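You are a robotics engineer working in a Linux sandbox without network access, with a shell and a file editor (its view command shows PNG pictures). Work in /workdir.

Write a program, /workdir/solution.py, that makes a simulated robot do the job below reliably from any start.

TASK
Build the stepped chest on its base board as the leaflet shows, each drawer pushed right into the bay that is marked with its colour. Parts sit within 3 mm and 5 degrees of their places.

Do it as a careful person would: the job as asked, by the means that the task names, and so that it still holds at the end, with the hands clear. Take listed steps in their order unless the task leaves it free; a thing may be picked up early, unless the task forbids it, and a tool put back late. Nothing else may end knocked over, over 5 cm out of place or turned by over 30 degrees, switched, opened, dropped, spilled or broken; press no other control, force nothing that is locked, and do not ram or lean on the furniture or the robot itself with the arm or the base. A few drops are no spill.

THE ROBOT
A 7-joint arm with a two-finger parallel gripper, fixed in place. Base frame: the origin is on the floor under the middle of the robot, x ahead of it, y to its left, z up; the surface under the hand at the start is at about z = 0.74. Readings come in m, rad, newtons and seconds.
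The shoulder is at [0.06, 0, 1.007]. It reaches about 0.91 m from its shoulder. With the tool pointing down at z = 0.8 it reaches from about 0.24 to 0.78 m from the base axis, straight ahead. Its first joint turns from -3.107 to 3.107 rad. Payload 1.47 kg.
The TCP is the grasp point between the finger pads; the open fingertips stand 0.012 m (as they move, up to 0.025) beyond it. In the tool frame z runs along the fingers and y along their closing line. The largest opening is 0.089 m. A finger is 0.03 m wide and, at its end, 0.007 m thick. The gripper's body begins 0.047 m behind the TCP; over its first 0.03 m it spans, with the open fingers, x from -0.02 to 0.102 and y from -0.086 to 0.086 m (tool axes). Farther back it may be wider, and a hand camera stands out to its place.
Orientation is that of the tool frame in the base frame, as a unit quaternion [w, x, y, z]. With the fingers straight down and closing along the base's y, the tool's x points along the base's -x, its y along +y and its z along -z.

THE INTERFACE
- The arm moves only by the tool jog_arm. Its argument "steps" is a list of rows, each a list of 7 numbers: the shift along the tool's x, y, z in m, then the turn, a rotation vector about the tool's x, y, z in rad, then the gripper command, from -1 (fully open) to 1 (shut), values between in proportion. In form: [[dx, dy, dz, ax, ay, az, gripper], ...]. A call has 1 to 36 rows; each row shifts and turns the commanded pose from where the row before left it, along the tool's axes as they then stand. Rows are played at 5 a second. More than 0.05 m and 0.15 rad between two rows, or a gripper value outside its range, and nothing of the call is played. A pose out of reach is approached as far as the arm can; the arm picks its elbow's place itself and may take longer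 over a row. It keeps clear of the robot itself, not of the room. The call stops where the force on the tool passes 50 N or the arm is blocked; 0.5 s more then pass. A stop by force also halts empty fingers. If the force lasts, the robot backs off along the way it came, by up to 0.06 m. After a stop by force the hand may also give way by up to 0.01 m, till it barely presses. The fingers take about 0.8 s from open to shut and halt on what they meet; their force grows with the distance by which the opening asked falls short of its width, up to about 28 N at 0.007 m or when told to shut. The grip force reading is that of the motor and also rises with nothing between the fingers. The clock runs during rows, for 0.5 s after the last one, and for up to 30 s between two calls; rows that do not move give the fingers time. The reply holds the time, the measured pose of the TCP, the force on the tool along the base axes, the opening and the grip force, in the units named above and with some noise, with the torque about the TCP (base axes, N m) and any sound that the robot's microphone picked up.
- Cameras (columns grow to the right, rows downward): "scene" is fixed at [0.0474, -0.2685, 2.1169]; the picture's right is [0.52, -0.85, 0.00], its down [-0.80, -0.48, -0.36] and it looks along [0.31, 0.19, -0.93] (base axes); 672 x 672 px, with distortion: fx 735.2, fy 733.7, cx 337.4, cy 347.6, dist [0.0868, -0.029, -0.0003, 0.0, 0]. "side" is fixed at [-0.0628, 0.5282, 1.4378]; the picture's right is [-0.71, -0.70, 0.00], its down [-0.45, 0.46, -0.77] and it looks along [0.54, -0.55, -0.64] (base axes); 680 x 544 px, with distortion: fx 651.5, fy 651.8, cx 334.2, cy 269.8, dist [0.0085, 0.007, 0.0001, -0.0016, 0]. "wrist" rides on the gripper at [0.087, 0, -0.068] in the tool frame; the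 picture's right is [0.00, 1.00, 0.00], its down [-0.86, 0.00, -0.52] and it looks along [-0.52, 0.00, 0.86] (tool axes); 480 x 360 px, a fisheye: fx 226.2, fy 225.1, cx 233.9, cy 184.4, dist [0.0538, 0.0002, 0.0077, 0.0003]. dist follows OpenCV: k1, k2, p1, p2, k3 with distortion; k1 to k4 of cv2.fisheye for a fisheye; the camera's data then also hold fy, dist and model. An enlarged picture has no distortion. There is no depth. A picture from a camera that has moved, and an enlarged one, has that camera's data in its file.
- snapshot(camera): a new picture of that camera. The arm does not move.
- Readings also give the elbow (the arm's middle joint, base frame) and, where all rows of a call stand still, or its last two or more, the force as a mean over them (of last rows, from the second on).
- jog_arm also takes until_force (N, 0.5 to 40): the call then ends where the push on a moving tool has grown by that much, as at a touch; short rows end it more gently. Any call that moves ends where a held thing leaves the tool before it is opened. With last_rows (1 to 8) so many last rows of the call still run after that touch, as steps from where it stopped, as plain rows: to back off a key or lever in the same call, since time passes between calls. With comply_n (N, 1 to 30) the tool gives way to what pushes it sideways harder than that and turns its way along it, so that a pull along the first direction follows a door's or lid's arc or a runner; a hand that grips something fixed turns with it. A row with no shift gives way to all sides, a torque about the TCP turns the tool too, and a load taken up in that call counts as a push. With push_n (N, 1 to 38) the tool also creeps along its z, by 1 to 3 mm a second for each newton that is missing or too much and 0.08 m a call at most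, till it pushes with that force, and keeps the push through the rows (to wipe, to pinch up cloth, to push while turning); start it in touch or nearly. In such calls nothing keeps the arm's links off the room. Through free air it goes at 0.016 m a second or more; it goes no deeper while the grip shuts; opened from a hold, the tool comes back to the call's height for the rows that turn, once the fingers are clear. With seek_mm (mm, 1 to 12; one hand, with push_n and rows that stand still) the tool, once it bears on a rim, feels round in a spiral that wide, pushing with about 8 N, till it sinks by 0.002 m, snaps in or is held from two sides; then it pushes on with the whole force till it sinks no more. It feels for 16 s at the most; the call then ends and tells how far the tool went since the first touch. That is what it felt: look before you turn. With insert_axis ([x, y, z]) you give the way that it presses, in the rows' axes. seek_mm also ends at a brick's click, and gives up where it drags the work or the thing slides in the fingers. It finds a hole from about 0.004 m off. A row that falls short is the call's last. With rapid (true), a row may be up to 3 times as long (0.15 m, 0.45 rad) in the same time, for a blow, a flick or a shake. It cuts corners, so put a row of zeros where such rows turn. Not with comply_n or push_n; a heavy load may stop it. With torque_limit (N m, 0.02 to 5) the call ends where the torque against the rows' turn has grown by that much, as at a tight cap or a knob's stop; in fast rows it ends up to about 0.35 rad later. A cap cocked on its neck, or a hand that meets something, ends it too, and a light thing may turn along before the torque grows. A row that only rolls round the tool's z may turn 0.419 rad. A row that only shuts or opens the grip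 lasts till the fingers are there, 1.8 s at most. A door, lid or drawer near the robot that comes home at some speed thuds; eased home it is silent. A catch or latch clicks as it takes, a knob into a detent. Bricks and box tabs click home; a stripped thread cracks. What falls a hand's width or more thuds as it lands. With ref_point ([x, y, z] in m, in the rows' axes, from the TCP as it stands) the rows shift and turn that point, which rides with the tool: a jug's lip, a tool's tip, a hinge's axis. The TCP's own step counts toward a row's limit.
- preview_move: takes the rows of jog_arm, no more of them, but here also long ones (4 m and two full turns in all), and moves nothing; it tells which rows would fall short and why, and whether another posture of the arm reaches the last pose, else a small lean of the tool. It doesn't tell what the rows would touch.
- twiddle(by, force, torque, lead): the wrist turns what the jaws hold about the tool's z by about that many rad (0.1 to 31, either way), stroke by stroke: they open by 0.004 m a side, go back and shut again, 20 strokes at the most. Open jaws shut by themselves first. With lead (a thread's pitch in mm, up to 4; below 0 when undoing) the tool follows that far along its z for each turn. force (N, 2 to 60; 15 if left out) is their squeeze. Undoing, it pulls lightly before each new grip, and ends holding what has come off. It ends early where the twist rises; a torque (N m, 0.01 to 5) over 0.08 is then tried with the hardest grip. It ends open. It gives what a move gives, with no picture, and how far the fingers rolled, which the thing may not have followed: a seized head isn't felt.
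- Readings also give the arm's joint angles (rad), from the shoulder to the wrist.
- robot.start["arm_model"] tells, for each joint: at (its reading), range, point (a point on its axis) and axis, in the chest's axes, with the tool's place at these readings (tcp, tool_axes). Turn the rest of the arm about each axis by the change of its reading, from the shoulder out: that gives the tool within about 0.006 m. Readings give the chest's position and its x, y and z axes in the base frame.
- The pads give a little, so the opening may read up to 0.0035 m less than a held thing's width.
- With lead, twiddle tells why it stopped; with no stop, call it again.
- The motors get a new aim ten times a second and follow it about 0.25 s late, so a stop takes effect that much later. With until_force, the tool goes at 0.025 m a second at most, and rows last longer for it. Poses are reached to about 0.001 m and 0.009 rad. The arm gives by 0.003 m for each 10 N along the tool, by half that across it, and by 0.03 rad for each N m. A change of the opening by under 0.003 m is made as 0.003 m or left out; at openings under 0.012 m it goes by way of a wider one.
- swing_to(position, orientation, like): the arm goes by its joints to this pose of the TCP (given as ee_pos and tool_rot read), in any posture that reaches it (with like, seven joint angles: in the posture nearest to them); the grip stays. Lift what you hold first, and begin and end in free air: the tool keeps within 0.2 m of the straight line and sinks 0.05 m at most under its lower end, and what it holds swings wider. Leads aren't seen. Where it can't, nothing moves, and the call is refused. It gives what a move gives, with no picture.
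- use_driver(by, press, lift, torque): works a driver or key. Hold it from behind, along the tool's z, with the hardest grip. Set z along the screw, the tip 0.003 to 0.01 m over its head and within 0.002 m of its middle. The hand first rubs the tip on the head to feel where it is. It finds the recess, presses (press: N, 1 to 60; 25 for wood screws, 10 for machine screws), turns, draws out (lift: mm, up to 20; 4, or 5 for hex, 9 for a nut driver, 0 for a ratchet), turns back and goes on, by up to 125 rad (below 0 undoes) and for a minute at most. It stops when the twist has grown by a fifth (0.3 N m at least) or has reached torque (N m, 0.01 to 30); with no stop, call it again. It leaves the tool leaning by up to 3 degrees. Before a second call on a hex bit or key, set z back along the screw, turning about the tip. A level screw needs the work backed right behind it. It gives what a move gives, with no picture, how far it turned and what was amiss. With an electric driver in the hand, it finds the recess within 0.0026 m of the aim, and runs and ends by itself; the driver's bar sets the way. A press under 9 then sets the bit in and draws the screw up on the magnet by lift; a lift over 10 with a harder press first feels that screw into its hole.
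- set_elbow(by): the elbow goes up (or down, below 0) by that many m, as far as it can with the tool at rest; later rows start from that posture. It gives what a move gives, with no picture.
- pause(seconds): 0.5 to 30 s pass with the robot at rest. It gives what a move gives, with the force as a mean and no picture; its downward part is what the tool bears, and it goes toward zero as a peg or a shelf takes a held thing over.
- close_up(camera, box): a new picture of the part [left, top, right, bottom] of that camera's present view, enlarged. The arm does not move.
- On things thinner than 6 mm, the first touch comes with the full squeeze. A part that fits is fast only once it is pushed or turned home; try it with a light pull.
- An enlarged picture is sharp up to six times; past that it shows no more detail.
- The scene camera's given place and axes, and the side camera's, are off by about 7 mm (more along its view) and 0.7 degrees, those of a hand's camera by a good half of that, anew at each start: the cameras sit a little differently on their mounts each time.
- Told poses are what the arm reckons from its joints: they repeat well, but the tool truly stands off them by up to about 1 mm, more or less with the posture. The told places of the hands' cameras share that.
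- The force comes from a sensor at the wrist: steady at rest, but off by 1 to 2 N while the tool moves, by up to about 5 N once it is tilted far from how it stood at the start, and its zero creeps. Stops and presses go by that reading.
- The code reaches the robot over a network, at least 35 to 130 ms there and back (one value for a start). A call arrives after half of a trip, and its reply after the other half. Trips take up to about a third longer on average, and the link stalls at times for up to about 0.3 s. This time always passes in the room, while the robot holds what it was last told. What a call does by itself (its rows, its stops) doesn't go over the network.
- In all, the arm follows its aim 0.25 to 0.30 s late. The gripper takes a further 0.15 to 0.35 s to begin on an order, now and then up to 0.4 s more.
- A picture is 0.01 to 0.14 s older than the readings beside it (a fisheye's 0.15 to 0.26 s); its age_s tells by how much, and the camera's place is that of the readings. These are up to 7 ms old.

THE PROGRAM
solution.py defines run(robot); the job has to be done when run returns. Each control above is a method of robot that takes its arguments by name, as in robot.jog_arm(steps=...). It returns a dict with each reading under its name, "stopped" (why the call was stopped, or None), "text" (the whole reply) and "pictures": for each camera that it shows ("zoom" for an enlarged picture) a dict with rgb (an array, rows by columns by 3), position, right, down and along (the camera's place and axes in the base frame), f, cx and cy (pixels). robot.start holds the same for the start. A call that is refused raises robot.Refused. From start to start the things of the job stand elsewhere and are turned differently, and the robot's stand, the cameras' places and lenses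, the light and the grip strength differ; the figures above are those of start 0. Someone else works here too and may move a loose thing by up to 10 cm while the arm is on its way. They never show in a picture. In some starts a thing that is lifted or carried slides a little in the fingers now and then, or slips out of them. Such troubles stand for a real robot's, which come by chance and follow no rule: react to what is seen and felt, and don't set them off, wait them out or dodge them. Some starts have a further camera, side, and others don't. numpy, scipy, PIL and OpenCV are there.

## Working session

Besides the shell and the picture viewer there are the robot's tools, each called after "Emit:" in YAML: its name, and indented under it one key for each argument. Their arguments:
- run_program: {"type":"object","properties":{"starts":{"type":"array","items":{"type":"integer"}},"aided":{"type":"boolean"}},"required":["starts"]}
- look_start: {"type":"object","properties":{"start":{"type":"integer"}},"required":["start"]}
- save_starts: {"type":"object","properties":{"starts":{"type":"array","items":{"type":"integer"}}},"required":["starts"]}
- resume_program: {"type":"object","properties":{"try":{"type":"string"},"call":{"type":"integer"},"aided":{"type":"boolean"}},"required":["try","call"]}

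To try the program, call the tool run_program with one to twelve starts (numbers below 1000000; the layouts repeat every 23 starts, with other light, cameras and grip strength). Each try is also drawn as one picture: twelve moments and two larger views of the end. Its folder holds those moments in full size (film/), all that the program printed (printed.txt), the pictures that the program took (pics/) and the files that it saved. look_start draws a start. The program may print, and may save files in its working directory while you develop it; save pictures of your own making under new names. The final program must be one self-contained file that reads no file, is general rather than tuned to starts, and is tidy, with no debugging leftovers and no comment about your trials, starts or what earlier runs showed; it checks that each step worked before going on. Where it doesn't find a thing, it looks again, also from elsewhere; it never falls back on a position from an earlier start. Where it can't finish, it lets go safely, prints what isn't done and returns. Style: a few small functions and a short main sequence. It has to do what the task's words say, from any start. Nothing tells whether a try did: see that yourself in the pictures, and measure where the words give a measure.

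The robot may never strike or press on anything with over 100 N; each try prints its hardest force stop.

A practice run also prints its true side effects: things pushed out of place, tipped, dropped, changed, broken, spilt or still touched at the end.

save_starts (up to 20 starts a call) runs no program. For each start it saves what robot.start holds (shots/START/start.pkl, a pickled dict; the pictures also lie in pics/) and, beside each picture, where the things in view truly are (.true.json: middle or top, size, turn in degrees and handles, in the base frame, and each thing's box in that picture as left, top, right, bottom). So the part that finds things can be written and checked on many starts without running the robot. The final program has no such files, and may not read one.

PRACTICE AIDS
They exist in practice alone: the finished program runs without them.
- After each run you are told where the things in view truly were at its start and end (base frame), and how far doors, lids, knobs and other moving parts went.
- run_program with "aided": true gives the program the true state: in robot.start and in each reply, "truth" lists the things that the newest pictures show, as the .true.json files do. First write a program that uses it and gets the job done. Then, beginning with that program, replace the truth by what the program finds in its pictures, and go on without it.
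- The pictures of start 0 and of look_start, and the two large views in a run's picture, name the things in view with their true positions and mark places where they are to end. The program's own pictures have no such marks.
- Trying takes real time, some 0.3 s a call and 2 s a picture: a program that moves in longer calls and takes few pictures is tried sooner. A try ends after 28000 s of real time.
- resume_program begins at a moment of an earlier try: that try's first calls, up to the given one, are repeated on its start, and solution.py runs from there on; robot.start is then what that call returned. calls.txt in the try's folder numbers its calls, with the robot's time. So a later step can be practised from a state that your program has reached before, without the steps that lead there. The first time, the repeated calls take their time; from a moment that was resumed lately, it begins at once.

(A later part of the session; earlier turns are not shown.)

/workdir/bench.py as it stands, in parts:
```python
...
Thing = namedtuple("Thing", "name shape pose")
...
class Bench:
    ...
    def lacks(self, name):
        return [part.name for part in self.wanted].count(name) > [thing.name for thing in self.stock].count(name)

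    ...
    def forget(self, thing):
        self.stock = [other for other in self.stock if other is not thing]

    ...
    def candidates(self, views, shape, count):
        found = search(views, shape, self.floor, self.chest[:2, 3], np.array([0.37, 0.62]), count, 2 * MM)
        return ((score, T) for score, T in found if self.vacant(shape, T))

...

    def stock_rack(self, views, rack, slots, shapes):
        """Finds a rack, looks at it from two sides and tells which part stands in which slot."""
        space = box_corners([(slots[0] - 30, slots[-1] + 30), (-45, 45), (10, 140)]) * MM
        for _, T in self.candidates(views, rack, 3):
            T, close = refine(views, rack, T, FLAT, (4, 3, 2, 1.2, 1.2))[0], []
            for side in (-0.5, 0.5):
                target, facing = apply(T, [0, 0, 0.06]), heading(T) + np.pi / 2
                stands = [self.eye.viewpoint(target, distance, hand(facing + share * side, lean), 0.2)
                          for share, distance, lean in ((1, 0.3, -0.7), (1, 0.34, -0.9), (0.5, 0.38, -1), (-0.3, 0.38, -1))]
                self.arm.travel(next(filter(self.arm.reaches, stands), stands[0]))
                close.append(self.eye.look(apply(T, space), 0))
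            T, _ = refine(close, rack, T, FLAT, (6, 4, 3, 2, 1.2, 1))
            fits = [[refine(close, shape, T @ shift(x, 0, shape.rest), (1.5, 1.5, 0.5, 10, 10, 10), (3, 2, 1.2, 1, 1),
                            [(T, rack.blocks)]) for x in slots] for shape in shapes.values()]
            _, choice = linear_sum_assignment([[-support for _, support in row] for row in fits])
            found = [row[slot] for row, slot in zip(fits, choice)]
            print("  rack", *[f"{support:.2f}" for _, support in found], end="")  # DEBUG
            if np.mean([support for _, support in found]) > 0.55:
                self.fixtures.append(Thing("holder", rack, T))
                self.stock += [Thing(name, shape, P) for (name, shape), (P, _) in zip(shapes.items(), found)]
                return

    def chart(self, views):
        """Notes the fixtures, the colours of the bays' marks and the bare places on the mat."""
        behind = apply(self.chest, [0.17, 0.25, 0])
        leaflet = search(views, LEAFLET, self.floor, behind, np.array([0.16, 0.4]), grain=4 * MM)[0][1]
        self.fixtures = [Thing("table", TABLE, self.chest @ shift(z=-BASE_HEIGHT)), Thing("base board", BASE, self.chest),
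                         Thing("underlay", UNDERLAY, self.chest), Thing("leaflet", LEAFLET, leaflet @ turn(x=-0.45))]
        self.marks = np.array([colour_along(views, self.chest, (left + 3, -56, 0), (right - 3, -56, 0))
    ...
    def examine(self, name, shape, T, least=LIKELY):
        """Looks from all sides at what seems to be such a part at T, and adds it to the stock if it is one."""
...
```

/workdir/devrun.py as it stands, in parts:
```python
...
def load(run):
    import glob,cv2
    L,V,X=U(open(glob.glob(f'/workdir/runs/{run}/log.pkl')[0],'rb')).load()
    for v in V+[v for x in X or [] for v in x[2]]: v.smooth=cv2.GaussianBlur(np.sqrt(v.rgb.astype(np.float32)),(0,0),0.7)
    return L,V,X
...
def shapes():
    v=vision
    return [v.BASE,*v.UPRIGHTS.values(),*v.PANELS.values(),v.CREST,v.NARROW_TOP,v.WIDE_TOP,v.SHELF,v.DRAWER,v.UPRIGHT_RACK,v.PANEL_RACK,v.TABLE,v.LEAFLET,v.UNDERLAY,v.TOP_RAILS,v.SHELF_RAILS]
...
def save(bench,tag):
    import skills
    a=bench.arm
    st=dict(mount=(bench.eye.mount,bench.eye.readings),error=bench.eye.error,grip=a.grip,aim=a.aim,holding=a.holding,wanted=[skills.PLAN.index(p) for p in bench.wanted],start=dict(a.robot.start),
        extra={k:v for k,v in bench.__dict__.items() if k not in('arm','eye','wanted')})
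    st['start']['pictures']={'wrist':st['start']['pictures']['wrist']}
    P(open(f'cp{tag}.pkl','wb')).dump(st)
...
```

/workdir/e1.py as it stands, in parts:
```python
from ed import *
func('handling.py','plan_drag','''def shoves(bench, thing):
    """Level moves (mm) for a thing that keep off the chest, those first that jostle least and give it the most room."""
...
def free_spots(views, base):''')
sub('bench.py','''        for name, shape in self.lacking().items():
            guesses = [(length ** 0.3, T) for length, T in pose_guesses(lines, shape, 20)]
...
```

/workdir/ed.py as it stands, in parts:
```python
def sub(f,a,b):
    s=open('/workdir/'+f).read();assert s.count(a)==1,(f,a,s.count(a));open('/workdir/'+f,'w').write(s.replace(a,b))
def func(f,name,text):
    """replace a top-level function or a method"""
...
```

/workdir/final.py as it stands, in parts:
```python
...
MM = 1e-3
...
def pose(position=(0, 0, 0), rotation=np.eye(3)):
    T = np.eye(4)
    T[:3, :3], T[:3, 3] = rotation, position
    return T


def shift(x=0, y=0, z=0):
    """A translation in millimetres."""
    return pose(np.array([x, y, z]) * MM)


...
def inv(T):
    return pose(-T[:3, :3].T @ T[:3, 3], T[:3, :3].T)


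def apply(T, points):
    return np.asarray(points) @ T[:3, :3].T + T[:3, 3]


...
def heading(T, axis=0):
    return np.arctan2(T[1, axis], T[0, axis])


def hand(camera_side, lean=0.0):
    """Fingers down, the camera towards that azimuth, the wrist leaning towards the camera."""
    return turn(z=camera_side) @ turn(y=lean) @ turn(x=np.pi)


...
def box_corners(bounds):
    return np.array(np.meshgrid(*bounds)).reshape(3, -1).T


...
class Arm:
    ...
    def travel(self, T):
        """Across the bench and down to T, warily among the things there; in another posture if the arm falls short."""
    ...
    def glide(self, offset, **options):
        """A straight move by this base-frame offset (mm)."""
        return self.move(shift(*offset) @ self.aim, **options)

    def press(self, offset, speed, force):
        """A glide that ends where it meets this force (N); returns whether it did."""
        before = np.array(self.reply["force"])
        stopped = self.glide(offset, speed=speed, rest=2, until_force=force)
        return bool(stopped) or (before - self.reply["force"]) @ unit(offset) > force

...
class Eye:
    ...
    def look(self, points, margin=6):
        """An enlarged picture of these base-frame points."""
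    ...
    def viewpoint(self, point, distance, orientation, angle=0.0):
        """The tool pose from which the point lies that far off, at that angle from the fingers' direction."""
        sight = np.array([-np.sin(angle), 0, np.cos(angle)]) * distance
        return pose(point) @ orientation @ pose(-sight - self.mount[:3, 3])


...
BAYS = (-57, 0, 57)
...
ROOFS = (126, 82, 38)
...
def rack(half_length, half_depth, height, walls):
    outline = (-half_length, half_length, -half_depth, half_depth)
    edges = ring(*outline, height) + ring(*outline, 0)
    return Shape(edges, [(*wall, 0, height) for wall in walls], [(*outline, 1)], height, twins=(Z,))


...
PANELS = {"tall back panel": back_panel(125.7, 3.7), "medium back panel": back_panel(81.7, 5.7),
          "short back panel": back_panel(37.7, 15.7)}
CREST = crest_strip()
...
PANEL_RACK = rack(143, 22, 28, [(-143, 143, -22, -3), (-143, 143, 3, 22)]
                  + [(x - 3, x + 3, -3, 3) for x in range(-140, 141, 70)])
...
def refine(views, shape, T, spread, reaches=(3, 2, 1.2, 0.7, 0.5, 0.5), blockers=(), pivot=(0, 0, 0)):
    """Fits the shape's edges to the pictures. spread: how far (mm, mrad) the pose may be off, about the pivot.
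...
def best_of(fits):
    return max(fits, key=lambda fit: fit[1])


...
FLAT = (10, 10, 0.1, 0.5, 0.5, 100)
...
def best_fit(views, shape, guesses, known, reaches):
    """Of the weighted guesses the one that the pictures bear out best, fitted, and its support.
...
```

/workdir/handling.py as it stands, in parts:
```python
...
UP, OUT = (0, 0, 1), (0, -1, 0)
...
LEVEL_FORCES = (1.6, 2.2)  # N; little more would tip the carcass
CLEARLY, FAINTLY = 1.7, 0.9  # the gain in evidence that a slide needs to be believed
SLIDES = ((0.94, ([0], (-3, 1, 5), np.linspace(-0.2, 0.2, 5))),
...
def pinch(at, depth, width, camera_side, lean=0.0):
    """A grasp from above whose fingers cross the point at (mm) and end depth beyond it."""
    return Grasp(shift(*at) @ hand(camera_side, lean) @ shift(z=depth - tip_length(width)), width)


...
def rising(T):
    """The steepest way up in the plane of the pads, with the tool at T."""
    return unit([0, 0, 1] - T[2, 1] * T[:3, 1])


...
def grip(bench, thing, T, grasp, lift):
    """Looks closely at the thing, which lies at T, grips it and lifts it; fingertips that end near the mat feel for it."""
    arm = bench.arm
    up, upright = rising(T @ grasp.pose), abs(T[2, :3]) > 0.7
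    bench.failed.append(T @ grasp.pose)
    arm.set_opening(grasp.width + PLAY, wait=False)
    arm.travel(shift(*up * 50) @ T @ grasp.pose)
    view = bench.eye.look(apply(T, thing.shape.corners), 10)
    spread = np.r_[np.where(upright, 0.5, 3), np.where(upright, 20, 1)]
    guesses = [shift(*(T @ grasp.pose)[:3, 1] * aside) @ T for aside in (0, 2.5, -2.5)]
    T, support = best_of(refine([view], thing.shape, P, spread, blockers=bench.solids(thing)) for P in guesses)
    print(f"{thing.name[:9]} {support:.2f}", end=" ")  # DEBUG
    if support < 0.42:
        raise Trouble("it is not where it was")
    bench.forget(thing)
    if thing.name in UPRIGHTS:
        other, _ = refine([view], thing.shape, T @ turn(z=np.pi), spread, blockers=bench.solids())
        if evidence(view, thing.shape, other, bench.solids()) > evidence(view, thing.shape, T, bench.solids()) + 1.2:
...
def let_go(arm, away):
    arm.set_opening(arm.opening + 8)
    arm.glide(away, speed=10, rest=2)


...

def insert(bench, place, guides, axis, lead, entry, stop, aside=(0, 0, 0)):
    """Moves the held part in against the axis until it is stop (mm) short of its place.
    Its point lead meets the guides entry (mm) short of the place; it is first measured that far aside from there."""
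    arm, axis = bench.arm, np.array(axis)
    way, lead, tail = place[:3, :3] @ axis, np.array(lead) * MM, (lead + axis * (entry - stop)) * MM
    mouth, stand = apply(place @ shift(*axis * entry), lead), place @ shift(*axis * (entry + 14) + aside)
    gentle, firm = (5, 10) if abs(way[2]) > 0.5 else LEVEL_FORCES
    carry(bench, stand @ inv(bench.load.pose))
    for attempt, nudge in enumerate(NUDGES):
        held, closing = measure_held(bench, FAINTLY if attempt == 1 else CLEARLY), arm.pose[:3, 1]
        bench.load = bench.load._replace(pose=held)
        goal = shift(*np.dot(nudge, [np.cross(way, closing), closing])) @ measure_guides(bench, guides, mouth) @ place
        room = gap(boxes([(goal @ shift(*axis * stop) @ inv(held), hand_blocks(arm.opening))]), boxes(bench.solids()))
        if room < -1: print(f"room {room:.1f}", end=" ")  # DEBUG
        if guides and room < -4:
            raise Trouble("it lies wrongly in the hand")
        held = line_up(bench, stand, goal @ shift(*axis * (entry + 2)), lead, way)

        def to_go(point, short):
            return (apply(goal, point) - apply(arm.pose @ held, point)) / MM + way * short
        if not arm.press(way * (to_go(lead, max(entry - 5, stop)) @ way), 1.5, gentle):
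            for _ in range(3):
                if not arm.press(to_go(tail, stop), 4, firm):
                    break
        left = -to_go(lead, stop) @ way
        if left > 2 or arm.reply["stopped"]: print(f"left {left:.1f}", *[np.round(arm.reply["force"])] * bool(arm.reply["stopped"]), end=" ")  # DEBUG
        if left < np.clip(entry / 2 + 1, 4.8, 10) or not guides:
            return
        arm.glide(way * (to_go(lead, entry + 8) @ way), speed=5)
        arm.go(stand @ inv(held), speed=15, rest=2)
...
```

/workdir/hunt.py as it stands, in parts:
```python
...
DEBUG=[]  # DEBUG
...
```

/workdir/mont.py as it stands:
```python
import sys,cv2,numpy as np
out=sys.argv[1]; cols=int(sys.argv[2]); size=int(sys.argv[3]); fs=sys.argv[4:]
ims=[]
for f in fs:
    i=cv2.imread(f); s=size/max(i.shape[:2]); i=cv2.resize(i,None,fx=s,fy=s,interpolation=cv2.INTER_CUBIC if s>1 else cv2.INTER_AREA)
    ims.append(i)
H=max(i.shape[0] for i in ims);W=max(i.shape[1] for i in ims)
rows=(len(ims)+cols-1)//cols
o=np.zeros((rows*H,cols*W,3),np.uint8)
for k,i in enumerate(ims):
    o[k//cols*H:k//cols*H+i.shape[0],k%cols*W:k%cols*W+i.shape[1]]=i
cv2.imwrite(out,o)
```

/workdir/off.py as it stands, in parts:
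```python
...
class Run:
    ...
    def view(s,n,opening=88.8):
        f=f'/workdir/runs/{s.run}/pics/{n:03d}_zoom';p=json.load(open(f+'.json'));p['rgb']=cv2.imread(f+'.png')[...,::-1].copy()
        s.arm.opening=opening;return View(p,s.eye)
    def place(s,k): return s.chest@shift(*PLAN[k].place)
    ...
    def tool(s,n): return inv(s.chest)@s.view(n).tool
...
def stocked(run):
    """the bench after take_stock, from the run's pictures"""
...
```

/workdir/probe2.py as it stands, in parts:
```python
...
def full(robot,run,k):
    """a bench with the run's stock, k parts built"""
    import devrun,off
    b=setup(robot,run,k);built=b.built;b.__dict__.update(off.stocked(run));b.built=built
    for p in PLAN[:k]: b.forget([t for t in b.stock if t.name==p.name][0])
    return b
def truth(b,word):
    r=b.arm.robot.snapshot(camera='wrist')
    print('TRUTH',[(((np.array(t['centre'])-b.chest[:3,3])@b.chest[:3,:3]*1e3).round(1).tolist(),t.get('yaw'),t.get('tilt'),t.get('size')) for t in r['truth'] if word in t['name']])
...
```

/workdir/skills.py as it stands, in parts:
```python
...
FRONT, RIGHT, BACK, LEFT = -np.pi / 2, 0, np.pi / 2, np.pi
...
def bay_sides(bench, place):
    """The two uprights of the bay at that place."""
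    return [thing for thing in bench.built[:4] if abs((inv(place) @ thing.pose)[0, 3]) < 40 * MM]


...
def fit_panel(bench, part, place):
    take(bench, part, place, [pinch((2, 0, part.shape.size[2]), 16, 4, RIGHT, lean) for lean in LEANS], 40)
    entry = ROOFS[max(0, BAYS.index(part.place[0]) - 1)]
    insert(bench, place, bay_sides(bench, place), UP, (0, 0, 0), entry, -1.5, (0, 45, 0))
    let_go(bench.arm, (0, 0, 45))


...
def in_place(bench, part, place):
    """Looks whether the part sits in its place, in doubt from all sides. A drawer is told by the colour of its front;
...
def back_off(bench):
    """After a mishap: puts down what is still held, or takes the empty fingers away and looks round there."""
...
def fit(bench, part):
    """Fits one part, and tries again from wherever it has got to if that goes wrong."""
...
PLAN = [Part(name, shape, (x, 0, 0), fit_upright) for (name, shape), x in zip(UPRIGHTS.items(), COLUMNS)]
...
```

```bash
cd /workdir; cmp solution.py fallback_070.py; cut -c1-190 runs/073_start68/trace.txt | tail -14; ls runs/073_start68/pics | grep zoom.png | tr '\n' ' '; f=($(ls runs/073_start68/pics/*zoom.png | tail -2)); python3 mont.py /tmp/m.png 3 500 runs/070_start68/pics/303_zoom.png ${f[0]} ${f[1]} runs/070_start68/pics/{346,349,352}_zoom.png
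```

```text
4 jog_arm run/press/glide p[ 604.3 -191.9  879.9] q-0.97 0.75 0.65 1.42 0.04 1.32 1.15 w4.0 F[-0.2  0.6 -0.8]  
6 jog_arm run/press/glide p[ 604.1 -191.4  860.4] q-0.98 0.78 0.67 1.44 0.02 1.28 1.15 w4.0 F[-0.2  0.5 -0.4]  
8 jog_arm run/press/glide p[ 603.7 -191.   840.7] q-0.97 0.80 0.65 1.46 0.01 1.24 1.14 w4.0 F[ 0.   0.5 -0.3]  
10 jog_arm run/press/glide p[ 603.7 -191.1  821.9] q-0.96 0.83 0.64 1.47 0.01 1.20 1.13 w4.0 F[ 0.1  0.6 -0.8]  
12 jog_arm run/press/glide p[ 604.  -191.6  811.8] q-0.96 0.84 0.63 1.47 0.01 1.19 1.12 w4.0 F[-0.4  0.8 -0.4] stopped in row 6: the force on the tool changed by as much as was asked; the co
14 jog_arm run/let_go/set_opening p[ 604.  -191.6  812. ] q-0.96 0.84 0.63 1.47 0.01 1.19 1.12 w12.0 F[-0.1  0.7  0.1]  
15 jog_arm run/let_go/glide p[ 604.3 -191.3  856.8] q-0.96 0.78 0.64 1.45 0.04 1.27 1.13 w12.0 F[ 0.4  0.8 -0.5]  
18 jog_arm travel/cross/rise p[ 579.  -182.7 1070.2] q-0.85 0.30 0.64 1.42 -0.18 1.48 1.34 w12.0 F[-0.2  0.3 -0.1]  
19 swing_to travel/cross/swing p[ 585.  -164.4 1070.5] q-0.53 0.27 0.28 1.42 -0.07 1.47 -0.26 w12.0 F[-0.1  0.1  0.2]  
20 jog_arm run/in_place/travel p[ 658.  -189.1  938.1] q-0.47 0.58 0.24 1.33 -0.14 1.24 -0.23 w12.0 F[-0.1  0.1 -0.2]  
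299_zoom.png 301_zoom.png 302_zoom.png 316_zoom.png 321_zoom.png 
```

View /tmp/m.png

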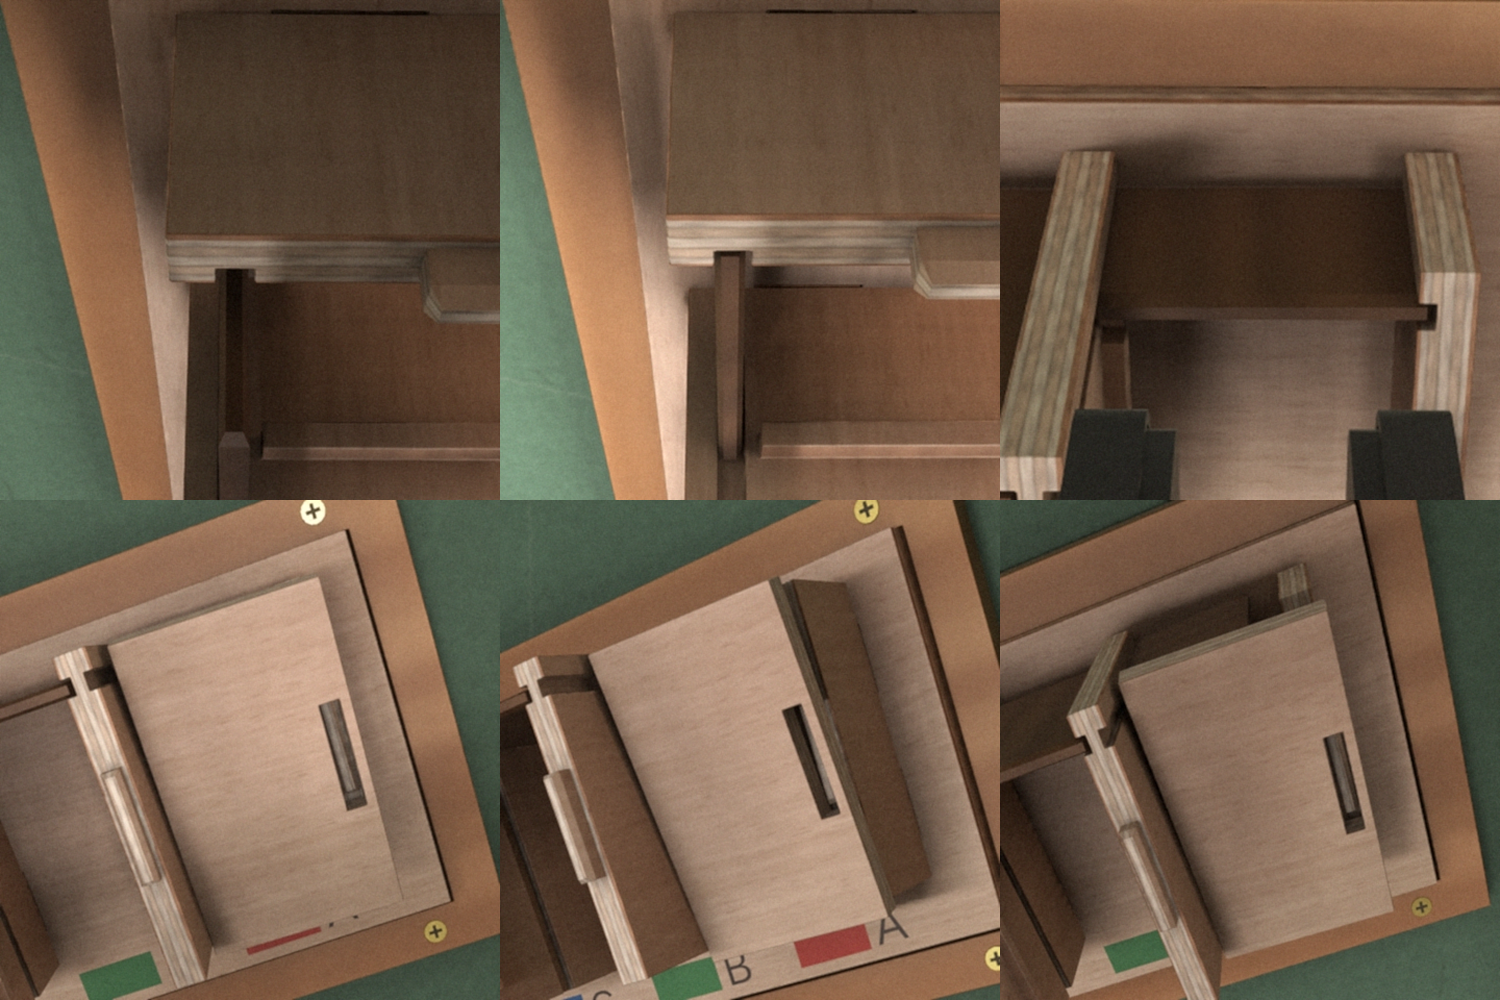

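```bash
cd /workdir
cat > t91.py <<'EOF'
from off import *
import io,contextlib
for k in map(int,sys.argv[1:]):
    run=f'070_start{k}'
    with contextlib.redirect_stdout(io.StringIO()): s=stocked(run)
    R=Run(run);tr={t['name']:t for f in glob.glob(f'shots/{k}/pics/*.true.json') for t in (lambda j:j if isinstance(j,list) else j.get('things',j))(json.load(open(f)))}
    poses={n:np.array(json.load(open(f'runs/{run}/pics/{n:03d}_zoom.json'))['position']) for n in R.ns}
    base=np.array([round(R.chest[0,3]/.05-.32)*.05+.0157,round((R.chest[1,3]+.13)/.05)*.05-.1297,0]);off=(R.chest[:3,3]-base)*[1,1,0]
    out=[]
    for t in s['stock']:
        if t.name in PANELS or t.shape is CREST:
            mid=apply(t.pose,t.shape.middle);true=np.array(tr[t.name]['centre'])+off
            for n in R.ns[20:]:
                if np.linalg.norm(poses[n]-mid)>.3: continue
                v=R.view(n,16+2*(t.shape is CREST));l=apply(inv(v.tool),mid)
                if abs(l[1])<.004 and abs(v.tool[:3,1]@t.pose[:3,1])>.99 and np.linalg.norm((v.tool[:3,3]-mid)[:2])<.025:
                    bl=[(x.pose,x.shape.blocks) for x in s['fixtures']+s['stock'] if x is not t and (x in s['fixtures'][:0] or x.name in('holder','crest strip'))]
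                    T,su=best_of(refine([v],t.shape,shift(*v.tool[:3,1]*a)@t.pose,(3,3,.5,1,1,20),blockers=bl) for a in (0,2.5,-2.5))
                    ax=t.pose[:3,0]*np.sign(-t.pose[1,0])
                    out.append(f"{t.name[:5]} lean {np.arccos(-v.tool[2,2]*.9999):.2f} rack {(mid-true)@ax*1e3:+.1f} grip {(apply(T,t.shape.middle)-true)@ax*1e3:+.1f} ({su:.2f})");break
    print(k,' | '.join(out),flush=True)
EOF
(python3 t91.py 68 63 61 33 35 37 > /tmp/o1 2>&1 &  python3 t91.py 53 55 59 64 65 66 > /tmp/o2 2>&1; wait); cat /tmp/o1 /tmp/o2
```

```text
/workdir/t91.py:20: RuntimeWarning: invalid value encountered in arccos
  out.append(f"{t.name[:5]} lean {np.arccos(-v.tool[2,2]*.9999):.2f} rack {(mid-true)@ax*1e3:+.1f} grip {(apply(T,t.shape.middle)-true)@ax*1e3:+.1f} ({su:.2f})");break
68 tall  lean 0.34 rack +0.1 grip +1.1 (0.60) | mediu lean nan rack +0.9 grip -0.7 (0.74) | short lean 0.50 rack -1.0 grip +3.8 (0.74) | crest lean 0.67 rack +0.6 grip +3.0 (0.67)
63 tall  lean 0.02 rack -1.1 grip +0.3 (0.63) | mediu lean 0.01 rack -0.2 grip -0.8 (0.89) | short lean 0.01 rack -1.5 grip -2.8 (0.71)
61 tall  lean 0.01 rack -1.1 grip -1.1 (0.80) | mediu lean 0.01 rack -0.9 grip -0.8 (0.87) | short lean 0.01 rack -0.2 grip -1.2 (0.76) | crest lean 0.19 rack -0.7 grip +0.1 (0.74)
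33 tall  lean 0.01 rack -0.8 grip -0.9 (0.90) | mediu lean 0.02 rack -0.7 grip -0.6 (0.89) | short lean 0.02 rack -2.4 grip -0.9 (0.84) | crest lean 0.01 rack -0.9 grip -0.9 (0.91)
35 tall  lean 0.01 rack -0.6 grip -1.2 (0.80) | mediu lean 0.01 rack -0.6 grip -0.4 (0.85) | short lean 0.18 rack -1.5 grip -0.7 (0.80) | crest lean 0.35 rack -0.5 grip -0.9 (0.89)
37 tall  lean 0.01 rack -0.7 grip -0.7 (0.79) | mediu lean 0.02 rack -0.4 grip -1.0 (0.78) | short lean 0.01 rack -2.1 grip -0.9 (0.72) | crest lean 0.01 rack +0.4 grip -0.4 (0.82)
53 tall  lean 0.02 rack -0.9 grip -1.0 (0.82) | mediu lean 0.01 rack -0.5 grip +0.5 (0.93) | short lean 0.18 rack -0.1 grip -0.1 (0.64) | crest lean 0.50 rack -0.7 grip -0.5 (0.87)
55 tall  lean 0.02 rack +0.4 grip +0.8 (0.87) | mediu lean 0.01 rack -0.6 grip -0.2 (0.81) | short lean 0.01 rack -0.9 grip -2.2 (0.71) | crest lean 0.35 rack +0.4 grip -0.6 (0.86)
59 tall  lean 0.18 rack -0.1 grip -0.8 (0.86) | mediu lean 0.01 rack -0.3 grip -0.6 (0.92) | short lean 0.34 rack -0.2 grip -0.7 (0.78) | crest lean 0.49 rack -0.7 grip -0.3 (0.94)
/workdir/t91.py:20: RuntimeWarning: invalid value encountered in arccos
  out.append(f"{t.name[:5]} lean {np.arccos(-v.tool[2,2]*.9999):.2f} rack {(mid-true)@ax*1e3:+.1f} grip {(apply(T,t.shape.middle)-true)@ax*1e3:+.1f} ({su:.2f})");break
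64 tall  lean nan rack -0.7 grip -1.1 (0.67) | mediu lean 0.01 rack -0.3 grip -1.2 (0.72) | short lean 0.18 rack -1.3 grip +0.2 (0.54) | crest lean 0.35 rack -0.2 grip +0.0 (0.87)
65 tall  lean 0.02 rack -0.9 grip -1.4 (0.76) | mediu lean 0.02 rack -0.9 grip -0.8 (0.72) | short lean 0.01 rack -2.1 grip -1.1 (0.61) | crest lean 0.18 rack -0.4 grip +0.3 (0.77)
66 tall  lean 0.02 rack -0.3 grip -0.1 (0.70) | mediu lean 0.02 rack -0.3 grip -0.2 (0.89) | short lean 0.01 rack +0.8 grip -0.4 (0.81) | crest lean 0.02 rack -0.3 grip -0.7 (0.83)
```

```bash
cd /workdir; sed -e 's|T,su=best_of(refine(\[v\],t.shape,shift(\*v.tool\[:3,1\]\*a)@t.pose,(3,3,.5,1,1,20),blockers=bl) for a in (0,2.5,-2.5))|Ts=[best_of(refine([v],t.shape,shift(*v.tool[:3,1]*a)@t.pose,(sp,3,.5,1,1,20),blockers=bl) for a in (0,2.5,-2.5)) for sp in (3,.7,.45,.3)]|' -e 's|out.append(f".*|print(k,t.name[:5],round(np.arccos(min(1,-v.tool[2,2])),2),round((mid-true)@ax*1e3,1),*[round((apply(T,t.shape.middle)-true)@ax*1e3,1) for T,_ in Ts],*[round(su,2) for _,su in Ts]);break|' -e "/print(k,' | '/d" t91.py > t92.py; (python3 t92.py 68 63 61 33 35 37 > /tmp/o1 2>&1 &  python3 t92.py 53 55 59 64 65 66 > /tmp/o2 2>&1; wait); cat /tmp/o1 /tmp/o2 > /tmp/o; python3 -c "
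import numpy as np
L=[l.split() for l in open('/tmp/o')];A=np.array([[float(x) for x in l[2:]] for l in L]);np.set_printoptions(precision=2,suppress=True)
E=A[:,1:6]+.7;print('rms',np.sqrt((E**2).mean(0)),'max',abs(E).max(0),'min support',A[:,6:].min(0))
for l,e in zip(L,E):
    if abs(e).max()>1.2: print(l[:3],e)
"
```

```text
rms [0.69 1.09 0.64 0.67 0.69] max [1.7 4.5 1.5 1.8 1.8] min support [0.54 0.45 0.47 0.5 ]
['68', 'tall', '0.34'] [0.8 1.8 0.8 0.8 0.8]
['68', 'mediu', '0.0'] [1.6 0.  1.3 1.5 1.6]
['68', 'short', '0.5'] [-0.3  4.5 -0.2 -0.3 -0.3]
['68', 'crest', '0.67'] [1.3 3.7 1.2 1.3 1.3]
['63', 'short', '0.0'] [-0.8 -2.1 -0.8 -0.8 -0.8]
['33', 'short', '0.01'] [-1.7 -0.2 -1.1 -1.8 -1.8]
['37', 'short', '0.0'] [-1.4 -0.2 -1.4 -1.4 -1.4]
['55', 'tall', '0.01'] [1.1 1.5 1.3 1.2 1.2]
['55', 'short', '0.0'] [-0.2 -1.5 -0.3 -0.2 -0.2]
['65', 'short', '0.0'] [-1.4 -0.4 -1.4 -1.4 -1.4]
['66', 'short', '0.0'] [1.5 0.3 1.5 1.5 1.5]
```

```bash
cd /workdir; sed -i 's|for sp in (3,.7,.45,.3)|for sp in (2,1.5,1.2,.9)|' t92.py; (python3 t92.py 68 63 61 33 35 37 > /tmp/o1 2>&1 &  python3 t92.py 53 55 59 64 65 66 > /tmp/o2 2>&1; wait); cat /tmp/o1 /tmp/o2 > /tmp/o; python3 -c "
import numpy as np
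L=[l.split() for l in open('/tmp/o')];A=np.array([[float(x) for x in l[2:]] for l in L]);np.set_printoptions(precision=2,suppress=True)
E=A[:,1:6]+.7;print('rms',np.sqrt((E**2).mean(0)),'max',abs(E).max(0),'min support',A[:,6:].min(0))
for l,e in zip(L,E):
    if abs(e).max()>1.2: print(l[:3],e)
"
```

```text
rms [0.69 0.87 0.83 0.66 0.73] max [1.7 3.6 3.4 2.1 2.7] min support [0.54 0.53 0.54 0.51]
['68', 'tall', '0.34'] [0.8 1.7 1.5 0.8 0.8]
['68', 'mediu', '0.0'] [1.6 0.1 0.1 0.2 1. ]
['68', 'crest', '0.67'] [1.3 3.6 3.4 1.4 1.2]
['63', 'short', '0.0'] [-0.8 -2.1 -2.1 -2.1 -1.4]
['33', 'short', '0.01'] [-1.7 -0.2 -0.6 -0.8 -0.9]
['37', 'short', '0.0'] [-1.4 -0.3 -0.3 -0.3 -2.7]
['55', 'tall', '0.01'] [1.1 1.5 1.5 1.5 1.4]
['55', 'short', '0.0'] [-0.2 -1.5 -1.5 -1.4 -1.4]
['65', 'short', '0.0'] [-1.4 -1.4 -1.4 -1.4 -1.4]
['66', 'short', '0.0'] [1.5 0.4 0.4 0.4 0.5]
```

```bash
cd /workdir; cat > /tmp/e.py <<'EOF'
import sys; sys.path.insert(0,'/workdir')
from ed import *
func('bench.py','stock_rack','''
    def stock_rack(self, views, rack, slots, shapes):
        """Finds a rack, looks at it from two sides, tells which part stands in which slot and measures each enlarged."""
        space = box_corners([(slots[0] - 30, slots[-1] + 30), (-45, 45), (10, 140)]) * MM
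        room = np.concatenate([apply(shift(z=shape.rest), shape.corners) for shape in shapes.values()])
        for _, T in self.candidates(views, rack, 3):
            T, close, details = refine(views, rack, T, FLAT, (4, 3, 2, 1.2, 1.2))[0], [], []
            for side in (-0.5, 0.5):
                target, facing = apply(T, [0, 0, 0.06]), heading(T) + np.pi / 2
                stands = [self.eye.viewpoint(target, distance, hand(facing + share * side, lean), 0.2)
                          for share, distance, lean in ((1, 0.3, -0.7), (1, 0.34, -0.9), (0.5, 0.38, -1), (-0.3, 0.38, -1))]
                self.arm.travel(next(filter(self.arm.reaches, stands), stands[0]))
                close.append(self.eye.look(apply(T, space), 0))
                details.append([self.eye.look(apply(T @ shift(x), room), 2) for x in slots])
            T, _ = refine(close, rack, T, FLAT, (6, 4, 3, 2, 1.2, 1))
            spread, walls = (1.5, 1.5, 0.5, 10, 10, 10), [(T, rack.blocks)]
            fits = [[refine(close, shape, T @ shift(x, 0, shape.rest), spread, (3, 2, 1.2, 1, 1), walls) for x in slots]
                    for shape in shapes.values()]
            _, choice = linear_sum_assignment([[-support for _, support in row] for row in fits])
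            found = [row[slot] for row, slot in zip(fits, choice)]
            print("  rack", *[f"{support:.2f}" for _, support in found], end="")  # DEBUG
            if np.mean([support for _, support in found]) > 0.55:
                self.fixtures.append(Thing("holder", rack, T))
                for (name, shape), (P, _), slot in zip(shapes.items(), found, choice):
                    P, _ = refine([pictures[slot] for pictures in details], shape, P, spread, blockers=walls)
                    self.stock.append(Thing(name, shape, P))
                return
''')
sub('handling.py','''    """Looks closely at the thing, which lies at T, grips it and lifts it; fingertips that end near the mat feel for it."""
    arm = bench.arm
    up, upright = rising(T @ grasp.pose), abs(T[2, :3]) > 0.7
''','''    """Looks closely at the thing, which lies at T, grips it and lifts it; fingertips that end near the mat feel for it.
    A thin part is seen edge-on here, which tells little about its place along the pads."""
    arm = bench.arm
    up, upright, closing = rising(T @ grasp.pose), abs(T[2, :3]) > 0.7, abs(grasp.pose[:3, 1]) > 0.7
''')
sub('handling.py','''    spread = np.r_[np.where(upright, 0.5, 3), np.where(upright, 20, 1)]
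    guesses''','''    spread = np.r_[np.select([upright, closing], [0.5, 3], 0.5 if grasp.width < 7 else 3), np.where(upright, 20, 1)]
    guesses''')
EOF
python3 /tmp/e.py
cat > solution.py <<'EOF'
import sys
sys.path.insert(0,'/workdir')
import devrun
from probe2 import *
@dev
def run(robot):
    b=full(robot,'070_start68',6);arm=b.arm;part=PLAN[6];place=b.chest@shift(*part.place)
    thing=[t for t in b.stock if t.name==part.name][0];b.forget(thing)
    g=pinch((2,0,part.shape.size[2]),16,4,RIGHT,0.5);b.load=thing._replace(pose=inv(g.pose));arm.grip=1.0;arm.holding=arm.opening
    arm.press((0,0,-7),1.5,5);arm.press((0,0,-33),4,10);arm.glide(b.chest[:3,0]*2.2);truth(b,'short back')
    for k in range(8):
        arm.glide((0,0,-3),speed=1.5,rest=2);print(np.round(arm.reply['force'],1),np.round(arm.reply['torque'],2),end=' ');truth(b,'short back')
    arm.press((0,0,(b.chest[2,3]-arm.pose[2,3])*1e3+44),4,10);truth(b,'short back')
    let_go(arm,(0,0,45));truth(b,'short back')
    ok=in_place(b,part,place);print('in place',ok)
    if not ok:
        back_off(b)
        if b.lacks(part.name): b.examine(part.name,part.shape,place)
        fit(b,part);truth(b,'short back')
    devrun.save(b,7);print('cp7@',robot.n)
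    fit(b,PLAN[7]);truth(b,'narrow')
EOF
```

```text
(no output)
```

Emit:
resume_program:
  try: "070_start68"
  call: 259
  aided: true

```text
start 68: the program ran to its end; ended at 2524 s after 1373 calls; force stops 0; side effects: none; picture: runs/074_start68/film.png
truly, at the start (base frame, m): tall end upright middle [0.725, 0.121, 0.819], turned -61.0 degrees; tall inner upright middle [0.774, 0.032, 0.819], turned -61.0 degrees; medium upright middle [0.702, 0.163, 0.797], turned -61.0 degrees; short upright middle [0.749, 0.077, 0.775], turned -61.0 degrees; tall back panel middle [0.657, -0.42, 0.807], turned -96.0 degrees; medium back panel middle [0.664, -0.35, 0.787], turned -96.0 degrees; short back panel middle [0.65, -0.489, 0.775], turned -96.0 degrees; wide top board middle [0.392, 0.29, 0.764], turned -88.0 degrees; narrow top board middle [0.395, 0.186, 0.764], turned -88.0 degrees; narrow top board middle [0.398, 0.093, 0.764], turned -88.0 degrees; crest strip middle [0.643, -0.559, 0.77], turned -96.0 degrees; blue chest drawer middle [0.548, -0.436, 0.758], turned 98.0 degrees; shelf board middle [0.504, 0.28, 0.763], turned -90.0 degrees; blue chest drawer middle [0.437, -0.307, 0.758], turned -109.0 degrees; shelf board middle [0.504, 0.195, 0.763], turned -90.0 degrees; blue chest drawer middle [0.393, -0.498, 0.758], turned -86.0 degrees
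truly, at the end (base frame, m): tall end upright middle [0.566, -0.044, 0.819], turned -90.0 degrees; tall inner upright middle [0.566, -0.103, 0.819], turned -90.0 degrees; medium upright middle [0.565, -0.16, 0.797], turned -90.0 degrees; short upright middle [0.566, -0.215, 0.775], turned -90.0 degrees; tall back panel middle [0.603, -0.072, 0.821], turned 90.0 degrees; medium back panel middle [0.603, -0.129, 0.799], turned -91.0 degrees; short back panel middle [0.653, -0.488, 0.775], turned -96.0 degrees; wide top board middle [0.392, 0.29, 0.764], turned -88.0 degrees; narrow top board middle [0.395, 0.186, 0.764], turned -88.0 degrees; narrow top board middle [0.398, 0.093, 0.764], turned -88.0 degrees; crest strip middle [0.645, -0.559, 0.77], turned -96.0 degrees; blue chest drawer middle [0.548, -0.436, 0.758], turned 98.0 degrees; shelf board middle [0.504, 0.28, 0.763], turned -90.0 degrees; blue chest drawer middle [0.437, -0.307, 0.758], turned -109.0 degrees; shelf board middle [0.504, 0.195, 0.763], turned -90.0 degrees; blue chest drawer middle [0.393, -0.498, 0.758], turned -86.0 degrees
```

```bash
cd /workdir; cp fallback_070.py solution.py; d=$(ls -d runs/*_start68 | tail -1); echo $d; sed 's/, \[0.053, 0.004, 0.038\]//' $d/dbg.txt
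```

```text
runs/074_start68
TRUTH [([59.4, 36.7, 64.4], 90.0, 2)]
[-0.1  0.4 -0.3] [-0. -0. -0.] TRUTH [([59.4, 36.7, 61.4], 90.0, 2)]
[ 0.5  0.9 -0.8] [-0.1  0.1  0.1] TRUTH [([59.4, 37.7, 58.4], 90.0, 2)]
[0.3 0.8 3.2] [-0.1 -0.   0. ] TRUTH [([59.4, 37.7, 57.4], 90.0, 1)]
[0.  1.3 5.3] [-0.1  0.   0. ] TRUTH [([59.4, 37.7, 56.4], 90.0, 1)]
[0.1 1.1 4.7] [-0.1  0.   0. ] TRUTH [([59.4, 37.7, 54.4], 90.0, 6)]
[-1.   2.3  5.1] [-0.1  0.  -0. ] TRUTH [([59.4, 37.7, 53.4], 90.0, 10)]
[-0.9  2.6  5. ] [-0.1  0.  -0. ] TRUTH [([59.4, 37.7, 51.4], 91.0, 13)]
[-1.   2.8  5.3] [-0.1 -0.  -0. ] TRUTH [([59.4, 37.7, 50.4], 91.0, 16)]
TRUTH [([58.4, 37.7, 36.4], 91.0, 44)]
TRUTH [([48.4, 36.6, 26.4], -152.0, 90)]
ok 0.77 0.8 ok 0.52 0.3 ok 0.51 2.4 in place False
hunt0 0.66 exam 0.69 0.70 0.70 0.71 0.51 0.63 [50. 36. 27.] [-1.0, 0.0, 0.01] exam 0.57 0.56 0.57 0.57 0.57 0.52 [57. 40. 20.] [0.0, -0.03, 1.0] hunt1 0.47 hunt2 0.70 exam 0.42 0.43 0.43 0.43 0.39 0.36 [-16.  -3. 158.] [-0.96, 0.29, 0.03] hunt3 0.73 exam 0.23 0.23 0.25 0.23 0.22 0.41 [-76.  -1.  53.] [-0.08, 0.02, -1.0] hunt4 0.56 hunt5 0.67 exam 0.47 0.48 0.47 0.47 0.01 0.50 [214. 101.  -2.] [-0.01, 0.05, -1.0] hunt6 0.52 hunt7 0.57 hunt8 0.55 hunt9 0.65 exam 0.54 0.58 0.59 0.55 0.48 0.29 [221. 100.  -1.] [-0.07, -0.05, -1.0] flat 0.44 hunt10 0.53 hunt11 0.44 follow 0.52 [ 1.5 -0.5] follow 0.39 [ 3.8 21.5] follow 0.40 [ -0.5 -20. ] follow 0.34 [ 5.3 36.1] gone crest strip exam 0.57 0.60 0.60 0.57 0.71 0.44 [430.  79.  15.] [0.04, 0.02, 1.0] hunt12 0.49 exam 0.23 0.24 0.23 0.24 0.28 0.18 [358.  86.  23.] [0.06, -0.01, 1.0] hunt13 0.75 exam 0.55 0.56 0.56 0.55 0.49 0.55 [-282. -170.   -2.] [-0.04, -0.94, 0.34] hunt14 0.50 hunt15 0.58 hunt16 0.63 exam 0.46 0.46 0.45 0.47 0.49 0.48 [-392.  360.    1.] [0.05, -0.09, -0.99]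 hunt17 0.54 hunt18 0.52 hunt19 0.61 exam 0.63 0.59 0.61 0.59 0.70 0.55 [50. 36. 23.] [1.0, 0.02, 0.0] 
  restage w4 lean 0.80 0.77 to [358.  86.  17.] [-0.  0.  1.] @528 short bac 0.93 c18h80 held 0.65 SLID 0.80 g4.0 [   7.5    1.5   -5.1   12.9 -205.4    4.2] held 0.89 left 16.0 [ 0. -2.  2.] held 0.87 held 0.86 left 4.2 exam 0.51 0.50 0.51 0.49 0.57 0.59 [359.  87.  24.] [-0.06, 0.0, 1.0] follow 0.52 [ 2.1 -0.6] follow 0.40 [ 3.7 14.7] follow 0.36 [  0.  -20.8] follow 0.34 [ 6.3 39.4] gone crest strip exam 0.61 0.61 0.62 0.60 0.67 0.60 [430.  80.  16.] [0.02, 0.02, 1.0] hunt20 0.73 exam 0.63 0.60 0.62 0.60 0.65 0.47 [359.  86.  23.] [0.02, -0.06, -1.0] hunt20 0.35 exam 0.53 0.53 0.52 0.54 0.59 0.57 [358.  87.  23.] [0.04, -0.01, 1.0] exam 0.58 0.59 0.57 0.52 0.48 0.42 [429.  77.  13.] [0.0, -0.0, -1.0] follow 0.51 [ 2.2 -0.7] follow 0.34 [ 3.7 14.6] follow 0.33 [ -0.1 -21.1] follow 0.30 [ 6.  37.4] hunt21 0.61 exam 0.60 0.59 0.60 0.59 0.64 0.38 [359.  86.  23.] [-0.02, -0.05, 1.0] hunt21 0.52 exam 0.59 0.58 0.59 0.59 0.57 0.60 [359.  85.  20.] [-0.01, 0.04, 1.0] exam 0.56 0.56 0.53 0.53 0.49 0.41 [429.  79.  11.] [0.11, 0.18, 0.98] hunt22 0.50 hunt22 0.55 follow 0.53 [ 2.5 -0.9] follow 0.41 [ 3.9 14.2] follow 0.36 [  0.4 -21.5] follow 0.35 [ 6.3 37.6] hunt23 0.51 hunt23 0.47 hunt24 0.60 hunt24 0.48 hunt25 0.33 hunt25 0.46 hunt26 0.48 hunt26 0.43 hunt27 0.68 exam 0.50 0.51 0.50 0.50 0.43 0.49 [ 25.   6. 105.] [-0.1, 0.02, 1.0] hunt27 0.41 hunt28 0.48 hunt28 0.47 hunt29 0.60 hunt29 0.54 hunt30 0.58 hunt30 0.65 exam 0.49 0.52 0.53 0.49 0.57 0.41 [-203.  170.   -0.] [-0.04, 0.08, -1.0] flat 0.56 hunt31 0.36 hunt31 0.56 hunt32 0.50 hunt32 0.48 hunt33 0.58 hunt33 0.50 hunt34 0.66 exam 0.49 0.51 0.50 0.49 0.01 0.50 [-259.  182.   -4.] [0.01, -0.03, 1.0] hunt34 0.67 exam 0.52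 0.53 0.54 0.56 0.19 0.36 [-260.  182.   -4.] [0.1, 0.01, -1.0] flat 0.44 hunt35 0.55 hunt35 0.42 follow 0.46 [ 2.8 -0.7] follow 0.30 [ 4.6 17.7] follow 0.33 [  0.4 -22.1] follow 0.27 [ 6.6 37.6] hunt36 0.73 exam 0.58 0.59 0.58 0.59 0.60 0.65 [359.  86.  23.] [-0.02, 0.06, -1.0] hunt36 0.35 exam 0.58 0.56 0.60 0.59 0.44 0.40 [429.  79.  15.] [0.01, 0.21, -0.98] hunt37 0.55 exam 0.57 0.55 0.54 0.56 0.37 0.42 [428.  77.  13.] [0.1, 0.07, 0.99] hunt38 0.27 follow 0.58 [ 2.3 -1. ] follow 0.45 [ 3.9 15.1] follow 0.39 [  0.1 -22.4] follow 0.39 [ 6.3 38.6] hunt39 0.42 hunt40 0.39 hunt41 0.52 hunt42 0.56 hunt43 0.55 hunt44 0.50 hunt45 0.45 hunt46 0.61 exam 0.56 0.52 0.51 0.56 0.53 0.52 [-250.  160.   -4.] [-0.19, 0.22, -0.96] hunt47 0.58 hunt48 0.47 hunt49 0.37 hunt50 0.70 exam 0.43 0.34 0.49 0.47 0.47 0.32 [-410.  353.   15.] [-1.0, -0.05, -0.06] hunt51 0.56 TROUBLE the crest strip could not be found
```

```bash
cd /workdir
cat > /tmp/e.py <<'EOF'
import sys; sys.path.insert(0,'/workdir')
from ed import *
sub('handling.py','''def insert(bench, place, guides, axis, lead, entry, stop, aside=(0, 0, 0)):
    """Moves the held part in against the axis until it is stop (mm) short of its place.
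    Its point lead meets the guides entry (mm) short of the place; it is first measured that far aside from there."""
''','''def insert(bench, place, guides, axis, lead, entry, stop, aside=(0, 0, 0), lower=None):
    """Moves the held part in against the axis until it is stop (mm) short of its place. Its point lead meets the guides
    entry (mm) short of the place, and a lower guide, if any, that far short. It is first measured that far aside."""
''')
sub('handling.py','''    gentle, firm = (5, 10) if abs(way[2]) > 0.5 else LEVEL_FORCES
''','''    gentle, firm = LEVEL_FORCES if abs(way[2]) < 0.5 else THIN_FORCES if arm.opening < 7 else (5, 10)
    stages = [(max(entry - 5, stop), 1.5, gentle)] + ([(lower + 3, 4, firm), (lower - 5, 1.5, gentle)] if lower else [])
''')
sub('handling.py','''        if not arm.press(way * (to_go(lead, max(entry - 5, stop)) @ way), 1.5, gentle):
''','''        if not any(arm.press(way * (to_go(lead, short) @ way), speed, force) for short, speed, force in stages):
''')
sub('handling.py','''CLEARLY, FAINTLY =''','''THIN_FORCES = (3, 10)  # N; a thin part that meets a rim with more would pivot between the pads
CLEARLY, FAINTLY =''')
sub('skills.py','''    entry = ROOFS[max(0, BAYS.index(part.place[0]) - 1)]
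    insert(bench, place, bay_sides(bench, place), UP, (0, 0, 0), entry, -1.5, (0, 45, 0))
''','''    bay = BAYS.index(part.place[0])
    entry, lower = (ROOFS[bay - 1], ROOFS[bay]) if bay else (ROOFS[0], None)
    insert(bench, place, bay_sides(bench, place), UP, (0, 0, 0), entry, -1.5, (0, 45, 0), lower)
''')
EOF
python3 /tmp/e.py
cat > t93.py <<'EOF'
from off import *
import devrun,hunt
for run in sys.argv[1:]:
    L,V,X=devrun.load(run);n=0
    for lack,point,views,known in X:
        racks=[t for t in known if t.shape is PANEL_RACK]
        if point is None or not racks or np.linalg.norm((point-racks[0].pose[:3,3])[:2])>.16: continue
        so=[(t.pose,t.shape.blocks) for t in known];out=[]
        for x in (-105,-35,35,105):
            if any(np.linalg.norm((apply(t.pose,t.shape.middle)-apply(racks[0].pose,[x*MM,0,0]))[:2])<.02 for t in known if t.name!='holder'): continue
            out.append((x,[round(best_fit(views,sh,[(1,P) for T in [racks[0].pose@shift(x,0,sh.rest)] for P in (T,T@shift(y=2.5),T@shift(y=-2.5))],so,(3,2,1.2,.8,.8))[1],2) for sh in (*PANELS.values(),CREST)]))
        print(run,list(lack),out,flush=True);n+=1
        if n>1: break
EOF
timeout 150 python3 t93.py 074_start68 $(for d in runs/05[5-9]_* runs/06[0-3]_* runs/040_*; do [ -f $d/log.pkl ] && grep -q "back panel: \|crest strip: " $d/dbg.txt && basename $d; done | head -6) 2>&1 | sed 's/np.float64//g' | cut -c1-260
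```

```text
074_start68 ['short back panel'] [(-105, [0.26, (0.26), 0.35, 0.36]), (-35, [0.28, (0.27), 0.39, 0.32]), (35, [0.25, 0.28, 0.41, (0.29)])]
074_start68 ['short back panel'] [(-105, [(0.22), (0.23), 0.35, 0.31]), (-35, [0.19, 0.21, (0.33), 0.23]), (35, [0.22, 0.21, 0.38, 0.24])]
055_start42 ['short back panel'] [(-105, [0.25, 0.3, 0.49, 0.36]), (-35, [0.35, (0.35), 0.55, 0.32]), (35, [0.38, 0.34, 0.55, 0.37])]
057_start44 ['medium back panel'] [(-105, [0.47, 0.7, 0.55, 0.44]), (-35, [0.31, 0.4, 0.56, (0.34)])]
057_start44 ['short back panel'] [(-105, [0.3, 0.29, 0.4, (0.3)]), (-35, [0.3, 0.39, 0.36, 0.24]), (35, [0.23, 0.32, 0.45, 0.33])]
057_start45 ['medium back panel'] [(-105, [0.37, 0.71, 0.43, 0.34]), (-35, [0.27, 0.26, 0.38, 0.31])]
058_start40 ['right bay drawer'] [(-105, [0.25, 0.36, 0.47, 0.29]), (-35, [0.28, 0.34, 0.48, 0.32]), (35, [0.27, 0.3, 0.39, 0.35])]
058_start40 ['crest strip'] [(-105, [0.23, 0.31, 0.45, (0.3)]), (-35, [0.3, 0.3, 0.45, 0.3]), (35, [0.32, (0.28), 0.45, 0.34]), (105, [0.46, 0.39, 0.45, 0.49])]
```

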